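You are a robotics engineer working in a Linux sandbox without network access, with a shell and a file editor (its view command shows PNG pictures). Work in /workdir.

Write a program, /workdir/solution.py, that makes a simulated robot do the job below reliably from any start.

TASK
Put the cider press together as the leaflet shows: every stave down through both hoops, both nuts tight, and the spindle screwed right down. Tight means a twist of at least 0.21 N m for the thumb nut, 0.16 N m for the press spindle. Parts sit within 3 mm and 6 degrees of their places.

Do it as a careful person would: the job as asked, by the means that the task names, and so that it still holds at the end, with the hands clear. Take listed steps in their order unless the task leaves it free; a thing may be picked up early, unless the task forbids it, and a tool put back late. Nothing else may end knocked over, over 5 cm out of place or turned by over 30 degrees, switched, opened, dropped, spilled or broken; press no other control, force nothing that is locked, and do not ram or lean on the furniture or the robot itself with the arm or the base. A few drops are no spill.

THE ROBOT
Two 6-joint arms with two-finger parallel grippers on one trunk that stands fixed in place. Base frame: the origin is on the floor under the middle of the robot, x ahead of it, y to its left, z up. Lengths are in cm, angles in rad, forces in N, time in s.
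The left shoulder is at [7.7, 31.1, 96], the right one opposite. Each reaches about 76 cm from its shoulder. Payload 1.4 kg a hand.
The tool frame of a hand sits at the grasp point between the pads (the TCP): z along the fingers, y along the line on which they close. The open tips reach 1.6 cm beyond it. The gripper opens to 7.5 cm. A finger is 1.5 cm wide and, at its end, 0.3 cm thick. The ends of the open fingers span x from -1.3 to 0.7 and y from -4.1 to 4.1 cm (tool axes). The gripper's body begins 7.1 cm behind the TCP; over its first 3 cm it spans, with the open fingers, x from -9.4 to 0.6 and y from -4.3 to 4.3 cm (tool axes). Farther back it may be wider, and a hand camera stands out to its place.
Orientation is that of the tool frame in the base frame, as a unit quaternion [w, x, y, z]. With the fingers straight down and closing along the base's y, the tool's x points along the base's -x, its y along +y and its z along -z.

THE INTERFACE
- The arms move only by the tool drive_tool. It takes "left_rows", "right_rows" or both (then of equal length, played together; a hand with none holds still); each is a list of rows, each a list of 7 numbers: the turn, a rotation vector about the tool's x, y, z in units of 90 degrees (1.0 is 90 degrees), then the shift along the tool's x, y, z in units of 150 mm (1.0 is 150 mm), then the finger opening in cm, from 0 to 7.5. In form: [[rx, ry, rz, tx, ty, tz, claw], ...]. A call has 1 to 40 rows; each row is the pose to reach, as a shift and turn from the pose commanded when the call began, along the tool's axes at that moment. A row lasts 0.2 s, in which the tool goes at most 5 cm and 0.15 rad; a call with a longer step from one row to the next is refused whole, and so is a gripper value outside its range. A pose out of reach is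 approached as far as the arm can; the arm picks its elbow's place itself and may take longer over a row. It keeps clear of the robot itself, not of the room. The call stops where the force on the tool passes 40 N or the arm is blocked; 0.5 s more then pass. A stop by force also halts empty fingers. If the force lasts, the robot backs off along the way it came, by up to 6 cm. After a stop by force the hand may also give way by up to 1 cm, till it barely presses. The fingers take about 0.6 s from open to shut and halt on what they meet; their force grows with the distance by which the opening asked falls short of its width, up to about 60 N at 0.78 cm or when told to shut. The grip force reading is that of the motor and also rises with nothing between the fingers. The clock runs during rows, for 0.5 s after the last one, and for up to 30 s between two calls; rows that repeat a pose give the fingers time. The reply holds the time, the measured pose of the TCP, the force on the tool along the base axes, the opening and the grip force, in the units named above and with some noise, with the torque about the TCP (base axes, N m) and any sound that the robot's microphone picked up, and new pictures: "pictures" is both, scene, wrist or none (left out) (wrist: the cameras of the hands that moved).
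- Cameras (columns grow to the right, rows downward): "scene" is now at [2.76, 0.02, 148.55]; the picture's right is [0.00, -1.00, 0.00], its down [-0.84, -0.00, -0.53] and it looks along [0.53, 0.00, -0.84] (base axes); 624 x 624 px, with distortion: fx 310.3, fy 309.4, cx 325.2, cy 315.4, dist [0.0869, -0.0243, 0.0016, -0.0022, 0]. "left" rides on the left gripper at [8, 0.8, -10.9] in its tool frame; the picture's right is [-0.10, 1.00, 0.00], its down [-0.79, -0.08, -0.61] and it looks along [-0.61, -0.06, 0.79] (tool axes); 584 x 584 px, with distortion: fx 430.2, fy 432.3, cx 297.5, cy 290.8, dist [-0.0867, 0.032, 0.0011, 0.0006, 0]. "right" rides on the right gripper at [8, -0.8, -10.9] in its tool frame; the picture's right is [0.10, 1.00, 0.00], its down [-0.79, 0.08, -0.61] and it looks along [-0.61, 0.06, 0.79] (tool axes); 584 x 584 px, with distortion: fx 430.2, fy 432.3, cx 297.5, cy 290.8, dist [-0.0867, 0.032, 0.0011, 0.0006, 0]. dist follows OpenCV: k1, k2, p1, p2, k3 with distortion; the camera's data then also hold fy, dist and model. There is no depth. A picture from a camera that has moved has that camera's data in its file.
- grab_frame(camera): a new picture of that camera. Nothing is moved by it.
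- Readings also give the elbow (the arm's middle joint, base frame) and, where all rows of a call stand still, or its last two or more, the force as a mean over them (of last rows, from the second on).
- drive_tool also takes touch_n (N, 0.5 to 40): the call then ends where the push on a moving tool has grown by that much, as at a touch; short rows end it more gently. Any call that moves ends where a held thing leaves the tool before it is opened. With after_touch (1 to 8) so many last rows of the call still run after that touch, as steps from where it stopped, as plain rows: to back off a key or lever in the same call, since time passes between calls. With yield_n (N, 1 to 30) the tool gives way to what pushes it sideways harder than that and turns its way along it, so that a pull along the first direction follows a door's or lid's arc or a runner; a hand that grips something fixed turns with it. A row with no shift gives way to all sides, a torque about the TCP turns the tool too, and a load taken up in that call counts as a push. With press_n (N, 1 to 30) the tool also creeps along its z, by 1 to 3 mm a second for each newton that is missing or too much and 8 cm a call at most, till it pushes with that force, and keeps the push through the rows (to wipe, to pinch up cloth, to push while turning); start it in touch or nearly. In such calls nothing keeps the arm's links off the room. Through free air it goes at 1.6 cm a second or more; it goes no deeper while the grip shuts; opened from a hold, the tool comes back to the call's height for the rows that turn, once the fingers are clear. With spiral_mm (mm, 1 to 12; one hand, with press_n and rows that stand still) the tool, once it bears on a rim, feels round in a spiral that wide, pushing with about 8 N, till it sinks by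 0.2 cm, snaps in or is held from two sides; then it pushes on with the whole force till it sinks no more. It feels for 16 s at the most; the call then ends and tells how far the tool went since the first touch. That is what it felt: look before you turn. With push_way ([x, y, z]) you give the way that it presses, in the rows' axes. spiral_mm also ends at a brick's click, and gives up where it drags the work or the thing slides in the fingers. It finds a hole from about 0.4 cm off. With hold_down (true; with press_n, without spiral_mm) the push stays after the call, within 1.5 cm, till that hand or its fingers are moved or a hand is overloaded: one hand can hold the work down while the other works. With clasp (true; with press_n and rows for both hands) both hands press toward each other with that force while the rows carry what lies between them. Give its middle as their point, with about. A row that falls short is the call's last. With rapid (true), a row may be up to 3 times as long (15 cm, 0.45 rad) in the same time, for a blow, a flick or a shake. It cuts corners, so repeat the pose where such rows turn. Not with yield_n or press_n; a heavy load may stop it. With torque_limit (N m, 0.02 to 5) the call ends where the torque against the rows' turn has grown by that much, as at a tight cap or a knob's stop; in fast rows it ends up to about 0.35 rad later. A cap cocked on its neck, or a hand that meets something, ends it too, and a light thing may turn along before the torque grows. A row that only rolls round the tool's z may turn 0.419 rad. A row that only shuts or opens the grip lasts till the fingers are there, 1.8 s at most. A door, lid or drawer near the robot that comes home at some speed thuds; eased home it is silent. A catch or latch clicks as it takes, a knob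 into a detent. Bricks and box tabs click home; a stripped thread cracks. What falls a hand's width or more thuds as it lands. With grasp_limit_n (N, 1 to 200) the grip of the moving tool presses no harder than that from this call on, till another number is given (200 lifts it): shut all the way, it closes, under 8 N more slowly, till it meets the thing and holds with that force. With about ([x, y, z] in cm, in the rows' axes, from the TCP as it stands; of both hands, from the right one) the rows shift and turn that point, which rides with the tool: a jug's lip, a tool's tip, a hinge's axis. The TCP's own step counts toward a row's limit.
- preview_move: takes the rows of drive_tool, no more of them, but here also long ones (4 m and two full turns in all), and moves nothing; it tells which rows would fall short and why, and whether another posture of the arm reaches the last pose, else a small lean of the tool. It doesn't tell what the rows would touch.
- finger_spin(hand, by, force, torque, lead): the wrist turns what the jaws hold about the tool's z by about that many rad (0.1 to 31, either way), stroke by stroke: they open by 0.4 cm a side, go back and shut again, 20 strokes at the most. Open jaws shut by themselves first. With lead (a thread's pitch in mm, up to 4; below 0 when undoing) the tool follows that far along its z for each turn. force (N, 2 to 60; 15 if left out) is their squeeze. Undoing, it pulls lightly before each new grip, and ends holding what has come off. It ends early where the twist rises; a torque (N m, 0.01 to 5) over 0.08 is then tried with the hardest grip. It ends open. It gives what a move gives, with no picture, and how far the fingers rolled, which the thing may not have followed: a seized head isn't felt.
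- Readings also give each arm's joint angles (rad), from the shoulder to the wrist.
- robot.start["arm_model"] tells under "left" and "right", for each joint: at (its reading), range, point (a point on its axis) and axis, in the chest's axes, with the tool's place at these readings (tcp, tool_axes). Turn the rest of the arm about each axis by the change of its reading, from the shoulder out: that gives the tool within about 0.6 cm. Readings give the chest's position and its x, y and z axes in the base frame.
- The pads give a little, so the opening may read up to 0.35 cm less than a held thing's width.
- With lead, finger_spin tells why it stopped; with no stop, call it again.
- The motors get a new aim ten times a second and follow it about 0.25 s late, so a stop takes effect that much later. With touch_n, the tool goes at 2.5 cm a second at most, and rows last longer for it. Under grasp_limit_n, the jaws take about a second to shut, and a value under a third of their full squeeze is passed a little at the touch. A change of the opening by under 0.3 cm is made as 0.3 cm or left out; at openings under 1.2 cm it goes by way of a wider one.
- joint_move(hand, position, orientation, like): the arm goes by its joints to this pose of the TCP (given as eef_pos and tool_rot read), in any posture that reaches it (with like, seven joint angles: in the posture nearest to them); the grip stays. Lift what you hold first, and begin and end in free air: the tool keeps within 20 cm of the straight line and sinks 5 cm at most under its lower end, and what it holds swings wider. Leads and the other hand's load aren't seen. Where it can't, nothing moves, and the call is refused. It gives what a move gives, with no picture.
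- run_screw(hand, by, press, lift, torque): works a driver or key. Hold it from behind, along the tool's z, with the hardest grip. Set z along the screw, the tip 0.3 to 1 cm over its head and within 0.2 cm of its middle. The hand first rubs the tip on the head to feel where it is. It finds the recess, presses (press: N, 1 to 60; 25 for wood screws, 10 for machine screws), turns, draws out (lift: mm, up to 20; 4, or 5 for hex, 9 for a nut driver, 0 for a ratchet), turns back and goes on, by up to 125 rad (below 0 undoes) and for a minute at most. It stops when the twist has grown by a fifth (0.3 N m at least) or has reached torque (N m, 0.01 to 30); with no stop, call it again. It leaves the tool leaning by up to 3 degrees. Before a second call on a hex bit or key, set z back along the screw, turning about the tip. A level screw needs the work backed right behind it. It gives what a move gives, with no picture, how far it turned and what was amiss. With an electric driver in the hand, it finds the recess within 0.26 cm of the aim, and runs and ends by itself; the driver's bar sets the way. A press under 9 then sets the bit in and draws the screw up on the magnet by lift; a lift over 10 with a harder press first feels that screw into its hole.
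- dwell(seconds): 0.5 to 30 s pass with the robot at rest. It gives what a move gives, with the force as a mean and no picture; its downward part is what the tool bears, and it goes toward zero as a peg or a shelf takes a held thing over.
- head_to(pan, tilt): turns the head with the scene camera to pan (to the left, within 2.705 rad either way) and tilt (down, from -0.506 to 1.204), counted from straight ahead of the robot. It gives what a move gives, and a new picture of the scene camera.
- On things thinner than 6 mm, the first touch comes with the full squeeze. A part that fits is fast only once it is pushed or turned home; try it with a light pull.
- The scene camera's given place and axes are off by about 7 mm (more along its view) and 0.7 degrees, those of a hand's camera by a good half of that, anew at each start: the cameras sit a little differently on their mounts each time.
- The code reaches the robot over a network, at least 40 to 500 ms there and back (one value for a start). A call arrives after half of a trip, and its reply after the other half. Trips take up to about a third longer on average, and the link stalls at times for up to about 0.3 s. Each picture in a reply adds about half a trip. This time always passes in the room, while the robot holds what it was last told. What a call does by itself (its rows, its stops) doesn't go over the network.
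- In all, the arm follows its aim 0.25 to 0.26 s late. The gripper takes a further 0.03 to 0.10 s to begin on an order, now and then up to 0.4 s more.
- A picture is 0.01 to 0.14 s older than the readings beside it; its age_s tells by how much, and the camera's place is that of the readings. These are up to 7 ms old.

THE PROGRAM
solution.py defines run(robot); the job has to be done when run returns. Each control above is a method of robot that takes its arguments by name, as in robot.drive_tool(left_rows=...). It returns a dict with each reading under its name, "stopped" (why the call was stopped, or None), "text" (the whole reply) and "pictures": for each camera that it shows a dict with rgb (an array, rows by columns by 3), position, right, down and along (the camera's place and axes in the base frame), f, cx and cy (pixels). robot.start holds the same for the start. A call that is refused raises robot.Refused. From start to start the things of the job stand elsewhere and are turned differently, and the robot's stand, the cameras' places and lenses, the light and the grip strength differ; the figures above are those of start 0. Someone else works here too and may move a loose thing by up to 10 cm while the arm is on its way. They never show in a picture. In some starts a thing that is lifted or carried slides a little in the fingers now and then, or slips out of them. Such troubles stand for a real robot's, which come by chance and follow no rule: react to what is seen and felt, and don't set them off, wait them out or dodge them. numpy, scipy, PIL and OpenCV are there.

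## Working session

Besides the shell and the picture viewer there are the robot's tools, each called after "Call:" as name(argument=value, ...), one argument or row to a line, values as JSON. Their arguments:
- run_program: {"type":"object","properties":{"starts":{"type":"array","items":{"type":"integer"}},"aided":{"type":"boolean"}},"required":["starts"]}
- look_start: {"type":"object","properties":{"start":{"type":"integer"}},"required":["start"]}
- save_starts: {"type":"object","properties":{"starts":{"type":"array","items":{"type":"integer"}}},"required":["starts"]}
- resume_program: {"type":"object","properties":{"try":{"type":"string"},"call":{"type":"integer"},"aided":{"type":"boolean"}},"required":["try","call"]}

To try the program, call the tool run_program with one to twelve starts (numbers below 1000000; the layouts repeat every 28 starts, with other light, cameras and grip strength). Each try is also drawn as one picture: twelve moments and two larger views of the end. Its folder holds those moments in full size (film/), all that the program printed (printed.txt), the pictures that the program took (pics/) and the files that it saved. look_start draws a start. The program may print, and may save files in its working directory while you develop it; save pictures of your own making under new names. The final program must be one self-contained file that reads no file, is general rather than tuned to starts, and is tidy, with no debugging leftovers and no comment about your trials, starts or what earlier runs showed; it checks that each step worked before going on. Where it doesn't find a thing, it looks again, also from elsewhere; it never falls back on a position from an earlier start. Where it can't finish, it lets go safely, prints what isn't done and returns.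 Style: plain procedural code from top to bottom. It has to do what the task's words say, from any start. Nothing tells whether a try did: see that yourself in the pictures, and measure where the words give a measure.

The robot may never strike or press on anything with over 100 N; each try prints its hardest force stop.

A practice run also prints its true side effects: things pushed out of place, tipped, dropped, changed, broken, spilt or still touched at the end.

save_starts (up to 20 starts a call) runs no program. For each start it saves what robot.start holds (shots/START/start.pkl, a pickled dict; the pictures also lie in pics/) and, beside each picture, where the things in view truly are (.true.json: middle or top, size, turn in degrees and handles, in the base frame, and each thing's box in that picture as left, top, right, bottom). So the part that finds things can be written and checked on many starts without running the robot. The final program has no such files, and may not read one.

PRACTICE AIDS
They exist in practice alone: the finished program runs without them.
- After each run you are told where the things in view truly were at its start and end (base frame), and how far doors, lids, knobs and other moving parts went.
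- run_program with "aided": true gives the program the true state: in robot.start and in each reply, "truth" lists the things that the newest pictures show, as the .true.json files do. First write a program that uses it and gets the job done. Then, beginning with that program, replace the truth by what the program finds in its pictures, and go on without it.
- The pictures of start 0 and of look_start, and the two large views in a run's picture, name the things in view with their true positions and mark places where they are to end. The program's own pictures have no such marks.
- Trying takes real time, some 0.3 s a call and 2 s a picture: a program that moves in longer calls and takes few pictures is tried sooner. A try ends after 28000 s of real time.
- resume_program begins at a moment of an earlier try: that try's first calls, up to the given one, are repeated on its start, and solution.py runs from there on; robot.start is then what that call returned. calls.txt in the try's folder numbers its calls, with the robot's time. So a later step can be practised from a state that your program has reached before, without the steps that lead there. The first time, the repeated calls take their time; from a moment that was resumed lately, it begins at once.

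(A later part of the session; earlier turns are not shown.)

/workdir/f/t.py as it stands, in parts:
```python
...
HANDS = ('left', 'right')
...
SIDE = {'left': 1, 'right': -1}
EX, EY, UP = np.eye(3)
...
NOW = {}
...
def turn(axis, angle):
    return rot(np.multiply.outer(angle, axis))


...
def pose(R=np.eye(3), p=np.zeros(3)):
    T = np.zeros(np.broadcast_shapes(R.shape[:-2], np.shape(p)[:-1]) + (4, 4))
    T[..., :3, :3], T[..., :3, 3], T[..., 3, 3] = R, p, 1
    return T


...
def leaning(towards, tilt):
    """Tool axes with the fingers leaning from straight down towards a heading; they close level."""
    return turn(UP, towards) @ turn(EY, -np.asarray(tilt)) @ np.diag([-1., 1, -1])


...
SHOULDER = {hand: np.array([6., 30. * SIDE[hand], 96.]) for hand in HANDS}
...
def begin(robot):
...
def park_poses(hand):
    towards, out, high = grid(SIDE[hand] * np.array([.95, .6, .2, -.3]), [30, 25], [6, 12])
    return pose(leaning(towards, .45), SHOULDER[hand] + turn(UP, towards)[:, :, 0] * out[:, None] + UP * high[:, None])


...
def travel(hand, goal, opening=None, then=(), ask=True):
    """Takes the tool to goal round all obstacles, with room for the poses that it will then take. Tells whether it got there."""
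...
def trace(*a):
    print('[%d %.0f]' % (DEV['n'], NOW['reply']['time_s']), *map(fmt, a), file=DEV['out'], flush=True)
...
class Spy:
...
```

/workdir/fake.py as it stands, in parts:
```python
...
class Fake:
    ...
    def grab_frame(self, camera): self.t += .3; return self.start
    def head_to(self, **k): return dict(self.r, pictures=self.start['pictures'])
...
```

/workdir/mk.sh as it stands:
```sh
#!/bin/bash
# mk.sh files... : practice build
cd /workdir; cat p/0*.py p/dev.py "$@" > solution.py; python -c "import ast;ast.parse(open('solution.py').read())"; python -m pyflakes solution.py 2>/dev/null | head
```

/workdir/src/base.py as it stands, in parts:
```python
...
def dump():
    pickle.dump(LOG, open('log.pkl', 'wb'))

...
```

```bash
cd /workdir; cat > p/x3.py <<'EOF'
def run(robot):
    robot = Spy(robot); begin(robot)
    log = []
    def keep(name, reply):
        log.append(dict(name=name, picture=reply['pictures'][name], truth=reply.get('truth'), reply={k: v for k, v in NOW['reply'].items() if k not in ('pictures', 'truth', 'text')}))
    keep('scene', robot.start)
    for h in HANDS: trace('park', travel(h, park_poses(h)[0], 7.5, ask=False))
    for pan in (.7, -.7, 0.):
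        r = robot.head_to(pan=pan, tilt=.95); keep('scene', r)
    for h in HANDS:
        for a in (-.6, -.1, .4, .95):
            a *= SIDE[h]
            T = pose(leaning(a, .4), SHOULDER[h] + turn(UP, a)[:, 0] * 30 + UP * 10)
            trace('go', travel(h, T, 7.5, ask=False))
            keep(h, robot.grab_frame(camera=h))
    pickle.dump(log, open('log.pkl', 'wb'))
EOF
./mk.sh p/x3.py; cd f; cat ../solution.py ../fake.py > t.py; echo "
for k in range(28): run(Fake(k))" >> t.py; rm -f out.txt; OMP_NUM_THREADS=1 python t.py; grep -c True out.txt; grep -v True out.txt | head
```

```text
280
```

Call:
run_program(
  starts=[28,29,30,31,32,33,34,35,36,37,38,39],
  aided=true,
)

```text
start 28: the program ran to its end; ended at 34 s after 21 calls; force stops 0; side effects: none; picture: runs/012_start28/film.png
truly, at the start (base frame, cm): press pan middle [66.3, -6.1, 83.0], turned -86.0 degrees; hoop frame middle [70.4, -37.1, 77.1], turned 87.0 degrees; stave middle [47.2, 31.9, 79.1], turned -83.0 degrees; stave middle [47.7, 27.3, 79.1], turned -83.0 degrees; stave middle [48.3, 22.7, 79.1], turned -83.0 degrees; stave middle [48.8, 18.2, 79.1], turned -83.0 degrees; stave middle [49.3, 13.6, 79.1], turned -83.0 degrees; stave middle [52.3, 32.5, 79.1], turned -83.0 degrees; stave middle [52.9, 27.9, 79.1], turned -83.0 degrees; stave middle [53.4, 23.4, 79.1], turned -83.0 degrees; stave middle [54.0, 18.8, 79.1], turned -83.0 degrees; stave middle [54.5, 14.2, 79.1], turned -83.0 degrees; wooden plunger middle [44.4, -12.8, 79.2], turned -105.0 degrees; crossbeam middle [72.3, 31.3, 75.1], turned -80.0 degrees; spacer sleeve middle [62.3, -24.0, 76.8], turned -54.0 degrees; spacer sleeve middle [49.2, -51.3, 76.8], turned 119.0 degrees
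truly, at the end (base frame, cm): press pan middle [66.3, -6.1, 83.0], turned -86.0 degrees; hoop frame middle [70.4, -37.1, 77.1], turned 87.0 degrees; stave middle [47.2, 31.9, 79.1], turned -83.0 degrees; stave middle [47.7, 27.3, 79.1], turned -83.0 degrees; stave middle [48.3, 22.7, 79.1], turned -83.0 degrees; stave middle [48.8, 18.2, 79.1], turned -83.0 degrees; stave middle [49.3, 13.6, 79.1], turned -83.0 degrees; stave middle [52.3, 32.5, 79.1], turned -83.0 degrees; stave middle [52.9, 27.9, 79.1], turned -83.0 degrees; stave middle [53.4, 23.4, 79.1], turned -83.0 degrees; stave middle [54.0, 18.8, 79.1], turned -83.0 degrees; stave middle [54.5, 14.2, 79.1], turned -83.0 degrees; wooden plunger middle [44.4, -12.8, 79.2], turned -105.0 degrees; crossbeam middle [72.3, 31.3, 75.1], turned -80.0 degrees; spacer sleeve middle [62.3, -24.0, 76.8], turned -54.0 degrees; spacer sleeve middle [49.2, -51.3, 76.8], turned 119.0 degrees

start 29: the program ran to its end; ended at 44 s after 21 calls; force stops 0; side effects: none; picture: runs/012_start29/film.png
truly, at the start (base frame, cm): press pan middle [54.4, 4.3, 83.0], turned 176.0 degrees; hoop frame middle [69.4, -21.5, 77.1], turned -83.0 degrees; stave middle [49.2, 44.0, 79.1], turned -92.0 degrees; stave middle [49.0, 39.4, 79.1], turned -92.0 degrees; stave middle [48.9, 34.8, 79.1], turned -92.0 degrees; stave middle [48.8, 30.2, 79.1], turned -92.0 degrees; stave middle [48.6, 25.6, 79.1], turned -92.0 degrees; stave middle [54.4, 43.9, 79.1], turned -92.0 degrees; stave middle [54.2, 39.3, 79.1], turned -92.0 degrees; stave middle [54.1, 34.7, 79.1], turned -92.0 degrees; stave middle [54.0, 30.1, 79.1], turned -92.0 degrees; stave middle [53.8, 25.5, 79.1], turned -92.0 degrees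; wooden plunger middle [44.9, -36.3, 79.2], turned 137.0 degrees; crossbeam middle [72.2, 43.3, 75.1], turned 80.0 degrees; spacer sleeve middle [72.1, -1.1, 76.8], turned 12.0 degrees; spacer sleeve middle [58.4, -15.6, 76.8], turned 165.0 degrees
truly, at the end (base frame, cm): press pan middle [54.4, 4.3, 83.0], turned 176.0 degrees; hoop frame middle [69.4, -21.5, 77.1], turned -83.0 degrees; stave middle [49.2, 44.0, 79.1], turned -92.0 degrees; stave middle [49.0, 39.4, 79.1], turned -92.0 degrees; stave middle [48.9, 34.8, 79.1], turned -92.0 degrees; stave middle [48.8, 30.2, 79.1], turned -92.0 degrees; stave middle [48.6, 25.6, 79.1], turned -92.0 degrees; stave middle [54.4, 43.9, 79.1], turned -92.0 degrees; stave middle [54.2, 39.3, 79.1], turned -92.0 degrees; stave middle [54.1, 34.7, 79.1], turned -92.0 degrees; stave middle [54.0, 30.1, 79.1], turned -92.0 degrees; stave middle [53.8, 25.5, 79.1], turned -92.0 degrees; wooden plunger middle [44.9, -36.3, 79.2], turned 137.0 degrees; crossbeam middle [72.2, 43.3, 75.1], turned 80.0 degrees; spacer sleeve middle [72.1, -1.1, 76.8], turned 12.0 degrees; spacer sleeve middle [58.4, -15.6, 76.8], turned 165.0 degrees

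start 30: the program ran to its end; ended at 36 s after 21 calls; force stops 0; side effects: none; picture: runs/012_start30/film.png
truly, at the start (base frame, cm): press pan middle [63.2, -1.1, 83.0], turned -100.0 degrees; hoop frame middle [70.1, -30.7, 77.1], turned 134.0 degrees; stave middle [43.4, 39.4, 79.1], turned -89.0 degrees; stave middle [43.5, 34.8, 79.1], turned -89.0 degrees; stave middle [43.6, 30.2, 79.1], turned -89.0 degrees; stave middle [43.7, 25.6, 79.1], turned -89.0 degrees; stave middle [43.9, 21.0, 79.1], turned -89.0 degrees; stave middle [48.6, 39.6, 79.1], turned -89.0 degrees; stave middle [48.7, 35.0, 79.1], turned -89.0 degrees; stave middle [48.8, 30.4, 79.1], turned -89.0 degrees; stave middle [48.9, 25.8, 79.1], turned -89.0 degrees; stave middle [49.0, 21.2, 79.1], turned -89.0 degrees; wooden plunger middle [44.6, -44.7, 79.2], turned 18.0 degrees; crossbeam middle [62.6, 26.2, 75.1], turned -78.0 degrees; spacer sleeve middle [54.6, -17.6, 76.8], turned -55.0 degrees; spacer sleeve middle [49.2, -13.7, 76.8], turned -81.0 degrees
truly, at the end (base frame, cm): press pan middle [63.2, -1.1, 83.0], turned -100.0 degrees; hoop frame middle [70.1, -30.7, 77.1], turned 134.0 degrees; stave middle [43.4, 39.4, 79.1], turned -89.0 degrees; stave middle [43.5, 34.8, 79.1], turned -89.0 degrees; stave middle [43.6, 30.2, 79.1], turned -89.0 degrees; stave middle [43.7, 25.6, 79.1], turned -89.0 degrees; stave middle [43.9, 21.0, 79.1], turned -89.0 degrees; stave middle [48.6, 39.6, 79.1], turned -89.0 degrees; stave middle [48.7, 35.0, 79.1], turned -89.0 degrees; stave middle [48.8, 30.4, 79.1], turned -89.0 degrees; stave middle [48.9, 25.8, 79.1], turned -89.0 degrees; stave middle [49.0, 21.2, 79.1], turned -89.0 degrees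; wooden plunger middle [44.6, -44.7, 79.2], turned 18.0 degrees; crossbeam middle [62.6, 26.2, 75.1], turned -78.0 degrees; spacer sleeve middle [54.6, -17.6, 76.8], turned -55.0 degrees; spacer sleeve middle [49.2, -13.7, 76.8], turned -81.0 degrees

start 31: the program ran to its end; ended at 35 s after 21 calls; force stops 0; side effects: none; picture: runs/012_start31/film.png
truly, at the start (base frame, cm): press pan middle [55.1, 0.4, 83.0], turned -173.0 degrees; hoop frame middle [63.2, -27.6, 77.1], turned 93.0 degrees; stave middle [39.7, 44.1, 79.1], turned -95.0 degrees; stave middle [39.3, 39.5, 79.1], turned -95.0 degrees; stave middle [38.9, 34.9, 79.1], turned -95.0 degrees; stave middle [38.5, 30.4, 79.1], turned -95.0 degrees; stave middle [38.0, 25.8, 79.1], turned -95.0 degrees; stave middle [44.9, 43.6, 79.1], turned -95.0 degrees; stave middle [44.5, 39.0, 79.1], turned -95.0 degrees; stave middle [44.1, 34.5, 79.1], turned -95.0 degrees; stave middle [43.6, 29.9, 79.1], turned -95.0 degrees; stave middle [43.2, 25.3, 79.1], turned -95.0 degrees; wooden plunger middle [41.0, -32.1, 79.2], turned 77.0 degrees; crossbeam middle [53.0, 23.1, 75.1], turned -79.0 degrees; spacer sleeve middle [53.2, -33.4, 76.8], turned -95.0 degrees; spacer sleeve middle [33.6, -22.9, 76.8], turned 154.0 degrees
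truly, at the end (base frame, cm): press pan middle [55.1, 0.4, 83.0], turned -173.0 degrees; hoop frame middle [63.2, -27.6, 77.1], turned 93.0 degrees; stave middle [39.7, 44.1, 79.1], turned -95.0 degrees; stave middle [39.3, 39.5, 79.1], turned -95.0 degrees; stave middle [38.9, 34.9, 79.1], turned -95.0 degrees; stave middle [38.5, 30.4, 79.1], turned -95.0 degrees; stave middle [38.0, 25.8, 79.1], turned -95.0 degrees; stave middle [44.9, 43.6, 79.1], turned -95.0 degrees; stave middle [44.5, 39.0, 79.1], turned -95.0 degrees; stave middle [44.1, 34.5, 79.1], turned -95.0 degrees; stave middle [43.6, 29.9, 79.1], turned -95.0 degrees; stave middle [43.2, 25.3, 79.1], turned -95.0 degrees; wooden plunger middle [41.0, -32.1, 79.2], turned 77.0 degrees; crossbeam middle [53.0, 23.1, 75.1], turned -79.0 degrees; spacer sleeve middle [53.2, -33.4, 76.8], turned -95.0 degrees; spacer sleeve middle [33.6, -22.9, 76.8], turned 154.0 degrees

start 32: the program ran to its end; ended at 34 s after 21 calls; force stops 0; side effects: none; picture: runs/012_start32/film.png
truly, at the start (base frame, cm): press pan middle [64.9, -1.3, 83.0], turned -88.0 degrees; hoop frame middle [65.2, -25.3, 77.1], turned -102.0 degrees; stave middle [46.5, 34.9, 79.1], turned -87.0 degrees; stave middle [46.7, 30.3, 79.1], turned -87.0 degrees; stave middle [47.0, 25.7, 79.1], turned -87.0 degrees; stave middle [47.2, 21.1, 79.1], turned -87.0 degrees; stave middle [47.5, 16.5, 79.1], turned -87.0 degrees; stave middle [51.7, 35.2, 79.1], turned -87.0 degrees; stave middle [51.9, 30.6, 79.1], turned -87.0 degrees; stave middle [52.2, 26.0, 79.1], turned -87.0 degrees; stave middle [52.4, 21.4, 79.1], turned -87.0 degrees; stave middle [52.7, 16.8, 79.1], turned -87.0 degrees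; wooden plunger middle [44.9, -11.3, 79.2], turned -39.0 degrees; crossbeam middle [72.4, 40.6, 75.1], turned -70.0 degrees; spacer sleeve middle [79.6, -13.2, 76.8], turned -77.0 degrees; spacer sleeve middle [42.3, -26.8, 76.8], turned 47.0 degrees
truly, at the end (base frame, cm): press pan middle [64.9, -1.3, 83.0], turned -88.0 degrees; hoop frame middle [65.2, -25.3, 77.1], turned -102.0 degrees; stave middle [46.5, 34.9, 79.1], turned -87.0 degrees; stave middle [46.7, 30.3, 79.1], turned -87.0 degrees; stave middle [47.0, 25.7, 79.1], turned -87.0 degrees; stave middle [47.2, 21.1, 79.1], turned -87.0 degrees; stave middle [47.5, 16.5, 79.1], turned -87.0 degrees; stave middle [51.7, 35.2, 79.1], turned -87.0 degrees; stave middle [51.9, 30.6, 79.1], turned -87.0 degrees; stave middle [52.2, 26.0, 79.1], turned -87.0 degrees; stave middle [52.4, 21.4, 79.1], turned -87.0 degrees; stave middle [52.7, 16.8, 79.1], turned -87.0 degrees; wooden plunger middle [44.9, -11.3, 79.2], turned -39.0 degrees; crossbeam middle [72.4, 40.6, 75.1], turned -70.0 degrees; spacer sleeve middle [79.6, -13.2, 76.8], turned -77.0 degrees; spacer sleeve middle [42.3, -26.8, 76.8], turned 47.0 degrees

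start 33: the program ran to its end; ended at 35 s after 21 calls; force stops 0; side effects: none; picture: runs/012_start33/film.png
truly, at the start (base frame, cm): press pan middle [56.4, -4.0, 83.0], turned -94.0 degrees; hoop frame middle [58.0, -34.1, 77.1], turned -82.0 degrees; stave middle [46.5, 38.1, 79.1], turned -101.0 degrees; stave middle [45.7, 33.6, 79.1], turned -101.0 degrees; stave middle [44.8, 29.1, 79.1], turned -101.0 degrees; stave middle [44.0, 24.5, 79.1], turned -101.0 degrees; stave middle [43.1, 20.0, 79.1], turned -101.0 degrees; stave middle [51.6, 37.2, 79.1], turned -101.0 degrees; stave middle [50.8, 32.6, 79.1], turned -101.0 degrees; stave middle [49.9, 28.1, 79.1], turned -101.0 degrees; stave middle [49.1, 23.6, 79.1], turned -101.0 degrees; stave middle [48.2, 19.1, 79.1], turned -101.0 degrees; wooden plunger middle [37.8, -10.8, 79.2], turned -138.0 degrees; crossbeam middle [68.3, 30.0, 75.1], turned -44.0 degrees; spacer sleeve middle [40.3, -21.6, 76.8], turned 114.0 degrees; thumb nut middle [39.1, -27.2, 74.8], turned -111.0 degrees
truly, at the end (base frame, cm): press pan middle [56.4, -4.0, 83.0], turned -94.0 degrees; hoop frame middle [58.0, -34.1, 77.1], turned -82.0 degrees; stave middle [46.5, 38.1, 79.1], turned -101.0 degrees; stave middle [45.7, 33.6, 79.1], turned -101.0 degrees; stave middle [44.8, 29.1, 79.1], turned -101.0 degrees; stave middle [44.0, 24.5, 79.1], turned -101.0 degrees; stave middle [43.1, 20.0, 79.1], turned -101.0 degrees; stave middle [51.6, 37.2, 79.1], turned -101.0 degrees; stave middle [50.8, 32.6, 79.1], turned -101.0 degrees; stave middle [49.9, 28.1, 79.1], turned -101.0 degrees; stave middle [49.1, 23.6, 79.1], turned -101.0 degrees; stave middle [48.2, 19.1, 79.1], turned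 -101.0 degrees; wooden plunger middle [37.8, -10.8, 79.2], turned -138.0 degrees; crossbeam middle [68.3, 30.0, 75.1], turned -44.0 degrees; spacer sleeve middle [40.3, -21.6, 76.8], turned 114.0 degrees; spacer sleeve middle [46.7, -26.3, 76.8], turned 145.0 degrees

start 34: the program ran to its end; ended at 32 s after 21 calls; force stops 0; side effects: none; picture: runs/012_start34/film.png
truly, at the start (base frame, cm): press pan middle [64.1, -8.5, 83.0], turned -91.0 degrees; hoop frame middle [71.1, -36.7, 77.1], turned 94.0 degrees; stave middle [45.1, 33.7, 79.1], turned -87.0 degrees; stave middle [45.3, 29.1, 79.1], turned -87.0 degrees; stave middle [45.5, 24.5, 79.1], turned -87.0 degrees; stave middle [45.8, 19.9, 79.1], turned -87.0 degrees; stave middle [46.0, 15.3, 79.1], turned -87.0 degrees; stave middle [50.3, 33.9, 79.1], turned -87.0 degrees; stave middle [50.5, 29.3, 79.1], turned -87.0 degrees; stave middle [50.7, 24.7, 79.1], turned -87.0 degrees; stave middle [51.0, 20.1, 79.1], turned -87.0 degrees; stave middle [51.2, 15.5, 79.1], turned -87.0 degrees; wooden plunger middle [44.5, -14.7, 79.2], turned 79.0 degrees; crossbeam middle [71.1, 23.9, 75.1], turned 20.0 degrees; spacer sleeve middle [71.1, -54.0, 76.8], turned -153.0 degrees; spacer sleeve middle [59.6, -42.0, 76.8], turned 83.0 degrees
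truly, at the end (base frame, cm): press pan middle [64.1, -8.5, 83.0], turned -91.0 degrees; hoop frame middle [71.1, -36.7, 77.1], turned 94.0 degrees; stave middle [45.1, 33.7, 79.1], turned -87.0 degrees; stave middle [45.3, 29.1, 79.1], turned -87.0 degrees; stave middle [45.5, 24.5, 79.1], turned -87.0 degrees; stave middle [45.8, 19.9, 79.1], turned -87.0 degrees; stave middle [46.0, 15.3, 79.1], turned -87.0 degrees; stave middle [50.3, 33.9, 79.1], turned -87.0 degrees; stave middle [50.5, 29.3, 79.1], turned -87.0 degrees; stave middle [50.7, 24.7, 79.1], turned -87.0 degrees; stave middle [51.0, 20.1, 79.1], turned -87.0 degrees; stave middle [51.2, 15.5, 79.1], turned -87.0 degrees; wooden plunger middle [44.5, -14.7, 79.2], turned 79.0 degrees; crossbeam middle [71.1, 23.9, 75.1], turned 20.0 degrees; spacer sleeve middle [71.1, -54.0, 76.8], turned -153.0 degrees; spacer sleeve middle [59.6, -42.0, 76.8], turned 83.0 degrees

start 35: the program ran to its end; ended at 33 s after 21 calls; force stops 0; side effects: none; picture: runs/012_start35/film.png
truly, at the start (base frame, cm): press pan middle [54.5, 2.9, 83.0], turned -25.0 degrees; hoop frame middle [67.9, -21.1, 77.1], turned 180.0 degrees; stave middle [48.1, 40.6, 79.1], turned -83.0 degrees; stave middle [48.6, 36.1, 79.1], turned -83.0 degrees; stave middle [49.2, 31.5, 79.1], turned -83.0 degrees; stave middle [49.7, 26.9, 79.1], turned -83.0 degrees; stave middle [50.2, 22.3, 79.1], turned -83.0 degrees; stave middle [53.2, 41.2, 79.1], turned -83.0 degrees; stave middle [53.8, 36.7, 79.1], turned -83.0 degrees; stave middle [54.3, 32.1, 79.1], turned -83.0 degrees; stave middle [54.9, 27.5, 79.1], turned -83.0 degrees; stave middle [55.4, 23.0, 79.1], turned -83.0 degrees; wooden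 plunger middle [48.6, -17.3, 79.2], turned -84.0 degrees; crossbeam middle [68.0, 39.3, 75.1], turned -44.0 degrees; spacer sleeve middle [45.7, -37.1, 76.8], turned 109.0 degrees; spacer sleeve middle [63.9, -35.7, 76.8], turned 26.0 degrees
truly, at the end (base frame, cm): press pan middle [54.5, 2.9, 83.0], turned -25.0 degrees; hoop frame middle [67.9, -21.1, 77.1], turned 180.0 degrees; stave middle [48.1, 40.6, 79.1], turned -83.0 degrees; stave middle [48.6, 36.1, 79.1], turned -83.0 degrees; stave middle [49.2, 31.5, 79.1], turned -83.0 degrees; stave middle [49.7, 26.9, 79.1], turned -83.0 degrees; stave middle [50.2, 22.3, 79.1], turned -83.0 degrees; stave middle [53.2, 41.2, 79.1], turned -83.0 degrees; stave middle [53.8, 36.7, 79.1], turned -83.0 degrees; stave middle [54.3, 32.1, 79.1], turned -83.0 degrees; stave middle [54.9, 27.5, 79.1], turned -83.0 degrees; stave middle [55.4, 23.0, 79.1], turned -83.0 degrees; wooden plunger middle [48.6, -17.3, 79.2], turned -84.0 degrees; crossbeam middle [68.0, 39.3, 75.1], turned -44.0 degrees; spacer sleeve middle [45.7, -37.1, 76.8], turned 109.0 degrees; spacer sleeve middle [63.9, -35.7, 76.8], turned 26.0 degrees

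start 36: the program ran to its end; ended at 41 s after 21 calls; force stops 0; side effects: none; picture: runs/012_start36/film.png
truly, at the start (base frame, cm): press pan middle [68.6, 1.2, 83.0], turned 83.0 degrees; hoop frame middle [57.9, -22.2, 77.1], turned -175.0 degrees; stave middle [47.3, 41.5, 79.1], turned -86.0 degrees; stave middle [47.6, 36.9, 79.1], turned -86.0 degrees; stave middle [48.0, 32.3, 79.1], turned -86.0 degrees; stave middle [48.3, 27.8, 79.1], turned -86.0 degrees; stave middle [48.6, 23.2, 79.1], turned -86.0 degrees; stave middle [52.5, 41.9, 79.1], turned -86.0 degrees; stave middle [52.8, 37.3, 79.1], turned -86.0 degrees; stave middle [53.1, 32.7, 79.1], turned -86.0 degrees; stave middle [53.5, 28.1, 79.1], turned -86.0 degrees; stave middle [53.8, 23.5, 79.1], turned -86.0 degrees; wooden plunger middle [49.8, 13.3, 79.2], turned -74.0 degrees; crossbeam middle [68.3, 36.9, 75.1], turned -17.0 degrees; spacer sleeve middle [40.5, -28.5, 76.8], turned 95.0 degrees; thumb nut middle [50.0, -36.5, 74.8], turned 65.0 degrees
truly, at the end (base frame, cm): press pan middle [68.6, 1.2, 83.0], turned 83.0 degrees; hoop frame middle [57.9, -22.2, 77.1], turned -175.0 degrees; stave middle [47.3, 41.5, 79.1], turned -86.0 degrees; stave middle [47.6, 36.9, 79.1], turned -86.0 degrees; stave middle [48.0, 32.3, 79.1], turned -86.0 degrees; stave middle [48.3, 27.8, 79.1], turned -86.0 degrees; stave middle [48.6, 23.2, 79.1], turned -86.0 degrees; stave middle [52.5, 41.9, 79.1], turned -86.0 degrees; stave middle [52.8, 37.3, 79.1], turned -86.0 degrees; stave middle [53.1, 32.7, 79.1], turned -86.0 degrees; stave middle [53.5, 28.1, 79.1], turned -86.0 degrees; stave middle [53.8, 23.5, 79.1], turned -86.0 degrees; wooden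 plunger middle [49.8, 13.3, 79.2], turned -74.0 degrees; crossbeam middle [68.3, 36.9, 75.1], turned -17.0 degrees; spacer sleeve middle [40.5, -28.5, 76.8], turned 95.0 degrees; spacer sleeve middle [72.4, -26.8, 76.8], turned 134.0 degrees

start 37: the program ran to its end; ended at 34 s after 21 calls; force stops 0; side effects: none; picture: runs/012_start37/film.png
truly, at the start (base frame, cm): press pan middle [63.9, 3.1, 83.0], turned -89.0 degrees; hoop frame middle [78.5, -29.5, 77.1], turned -111.0 degrees; stave middle [50.1, 41.2, 79.1], turned -100.0 degrees; stave middle [49.3, 36.7, 79.1], turned -100.0 degrees; stave middle [48.6, 32.1, 79.1], turned -100.0 degrees; stave middle [47.8, 27.6, 79.1], turned -100.0 degrees; stave middle [47.0, 23.1, 79.1], turned -100.0 degrees; stave middle [55.2, 40.3, 79.1], turned -100.0 degrees; stave middle [54.5, 35.8, 79.1], turned -100.0 degrees; stave middle [53.7, 31.3, 79.1], turned -100.0 degrees; stave middle [52.9, 26.7, 79.1], turned -100.0 degrees; stave middle [52.2, 22.2, 79.1], turned -100.0 degrees; wooden plunger middle [48.4, 4.9, 79.2], turned 8.0 degrees; crossbeam middle [63.7, 26.9, 75.1], turned 99.0 degrees; spacer sleeve middle [47.4, -10.6, 76.8], turned 103.0 degrees; press spindle middle [75.3, 23.9, 78.6], turned -10.0 degrees
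truly, at the end (base frame, cm): press pan middle [63.9, 3.1, 83.0], turned -89.0 degrees; hoop frame middle [78.5, -29.5, 77.1], turned -111.0 degrees; stave middle [50.1, 41.2, 79.1], turned -100.0 degrees; stave middle [49.3, 36.7, 79.1], turned -100.0 degrees; stave middle [48.6, 32.1, 79.1], turned -100.0 degrees; stave middle [47.8, 27.6, 79.1], turned -100.0 degrees; stave middle [47.0, 23.1, 79.1], turned -100.0 degrees; stave middle [55.2, 40.3, 79.1], turned -100.0 degrees; stave middle [54.5, 35.8, 79.1], turned -100.0 degrees; stave middle [53.7, 31.3, 79.1], turned -100.0 degrees; stave middle [52.9, 26.7, 79.1], turned -100.0 degrees; stave middle [52.2, 22.2, 79.1], turned -100.0 degrees; wooden plunger middle [48.4, 4.9, 79.2], turned 8.0 degrees; crossbeam middle [63.7, 26.9, 75.1], turned 99.0 degrees; spacer sleeve middle [63.6, -33.4, 76.8], turned 58.0 degrees; spacer sleeve middle [47.4, -10.6, 76.8], turned 103.0 degrees

start 38: the program ran to its end; ended at 33 s after 21 calls; force stops 0; side effects: none; picture: runs/012_start38/film.png
truly, at the start (base frame, cm): press pan middle [67.7, -13.7, 83.0], turned -86.0 degrees; hoop frame middle [69.3, -46.2, 77.1], turned 9.0 degrees; stave middle [48.2, 29.7, 79.1], turned -93.0 degrees; stave middle [47.9, 25.1, 79.1], turned -93.0 degrees; stave middle [47.7, 20.5, 79.1], turned -93.0 degrees; stave middle [47.4, 15.9, 79.1], turned -93.0 degrees; stave middle [47.1, 11.3, 79.1], turned -93.0 degrees; stave middle [53.4, 29.4, 79.1], turned -93.0 degrees; stave middle [53.1, 24.8, 79.1], turned -93.0 degrees; stave middle [52.9, 20.2, 79.1], turned -93.0 degrees; stave middle [52.6, 15.6, 79.1], turned -93.0 degrees; stave middle [52.3, 11.0, 79.1], turned -93.0 degrees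; wooden plunger middle [48.0, -0.9, 79.2], turned 145.0 degrees; crossbeam middle [73.6, 25.6, 75.1], turned -127.0 degrees; spacer sleeve middle [55.1, -48.1, 76.8], turned 22.0 degrees; spacer sleeve middle [47.4, -13.0, 76.8], turned -175.0 degrees
truly, at the end (base frame, cm): press pan middle [67.7, -13.7, 83.0], turned -86.0 degrees; hoop frame middle [69.3, -46.2, 77.1], turned 9.0 degrees; stave middle [48.2, 29.7, 79.1], turned -93.0 degrees; stave middle [47.9, 25.1, 79.1], turned -93.0 degrees; stave middle [47.7, 20.5, 79.1], turned -93.0 degrees; stave middle [47.4, 15.9, 79.1], turned -93.0 degrees; stave middle [47.1, 11.3, 79.1], turned -93.0 degrees; stave middle [53.4, 29.4, 79.1], turned -93.0 degrees; stave middle [53.1, 24.8, 79.1], turned -93.0 degrees; stave middle [52.9, 20.2, 79.1], turned -93.0 degrees; stave middle [52.6, 15.6, 79.1], turned -93.0 degrees; stave middle [52.3, 11.0, 79.1], turned -93.0 degrees; wooden plunger middle [48.0, -0.9, 79.2], turned 145.0 degrees; crossbeam middle [73.6, 25.6, 75.1], turned -127.0 degrees; spacer sleeve middle [55.1, -48.1, 76.8], turned 22.0 degrees; spacer sleeve middle [47.4, -13.0, 76.8], turned -175.0 degrees

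start 39: the program ran to its end; ended at 34 s after 21 calls; force stops 0; side effects: none; picture: runs/012_start39/film.png
truly, at the start (base frame, cm): press pan middle [42.6, -40.3, 83.0], turned -57.0 degrees; hoop frame middle [29.6, -63.2, 77.1], turned -144.0 degrees; stave middle [59.5, -5.1, 79.1], turned -145.0 degrees; stave middle [55.7, -7.8, 79.1], turned -145.0 degrees; stave middle [52.0, -10.4, 79.1], turned -145.0 degrees; stave middle [48.2, -13.0, 79.1], turned -145.0 degrees; stave middle [44.4, -15.6, 79.1], turned -145.0 degrees; stave middle [62.5, -9.4, 79.1], turned -145.0 degrees; stave middle [58.7, -12.0, 79.1], turned -145.0 degrees; stave middle [54.9, -14.7, 79.1], turned -145.0 degrees; stave middle [51.1, -17.3, 79.1], turned -145.0 degrees; stave middle [47.4, -19.9, 79.1], turned -145.0 degrees; wooden plunger middle [21.1, -45.2, 79.2], turned 173.0 degrees; crossbeam middle [71.9, -15.0, 75.1], turned -133.0 degrees; spacer sleeve middle [16.3, -70.7, 76.8], turned 126.0 degrees; spacer sleeve middle [4.8, -64.0, 76.8], turned -139.0 degrees
truly, at the end (base frame, cm): press pan middle [42.6, -40.3, 83.0], turned -57.0 degrees; hoop frame middle [29.6, -63.2, 77.1], turned -144.0 degrees; stave middle [59.5, -5.1, 79.1], turned -145.0 degrees; stave middle [55.7, -7.8, 79.1], turned -145.0 degrees; stave middle [52.0, -10.4, 79.1], turned -145.0 degrees; stave middle [48.2, -13.0, 79.1], turned -145.0 degrees; stave middle [44.4, -15.6, 79.1], turned -145.0 degrees; stave middle [62.5, -9.4, 79.1], turned -145.0 degrees; stave middle [58.7, -12.0, 79.1], turned -145.0 degrees; stave middle [54.9, -14.7, 79.1], turned -145.0 degrees; stave middle [51.1, -17.3, 79.1], turned -145.0 degrees; stave middle [47.4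, -19.9, 79.1], turned -145.0 degrees; wooden plunger middle [21.1, -45.2, 79.2], turned 173.0 degrees; crossbeam middle [71.9, -15.0, 75.1], turned -133.0 degrees; spacer sleeve middle [16.3, -70.7, 76.8], turned 126.0 degrees; spacer sleeve middle [4.8, -64.0, 76.8], turned -139.0 degrees
```

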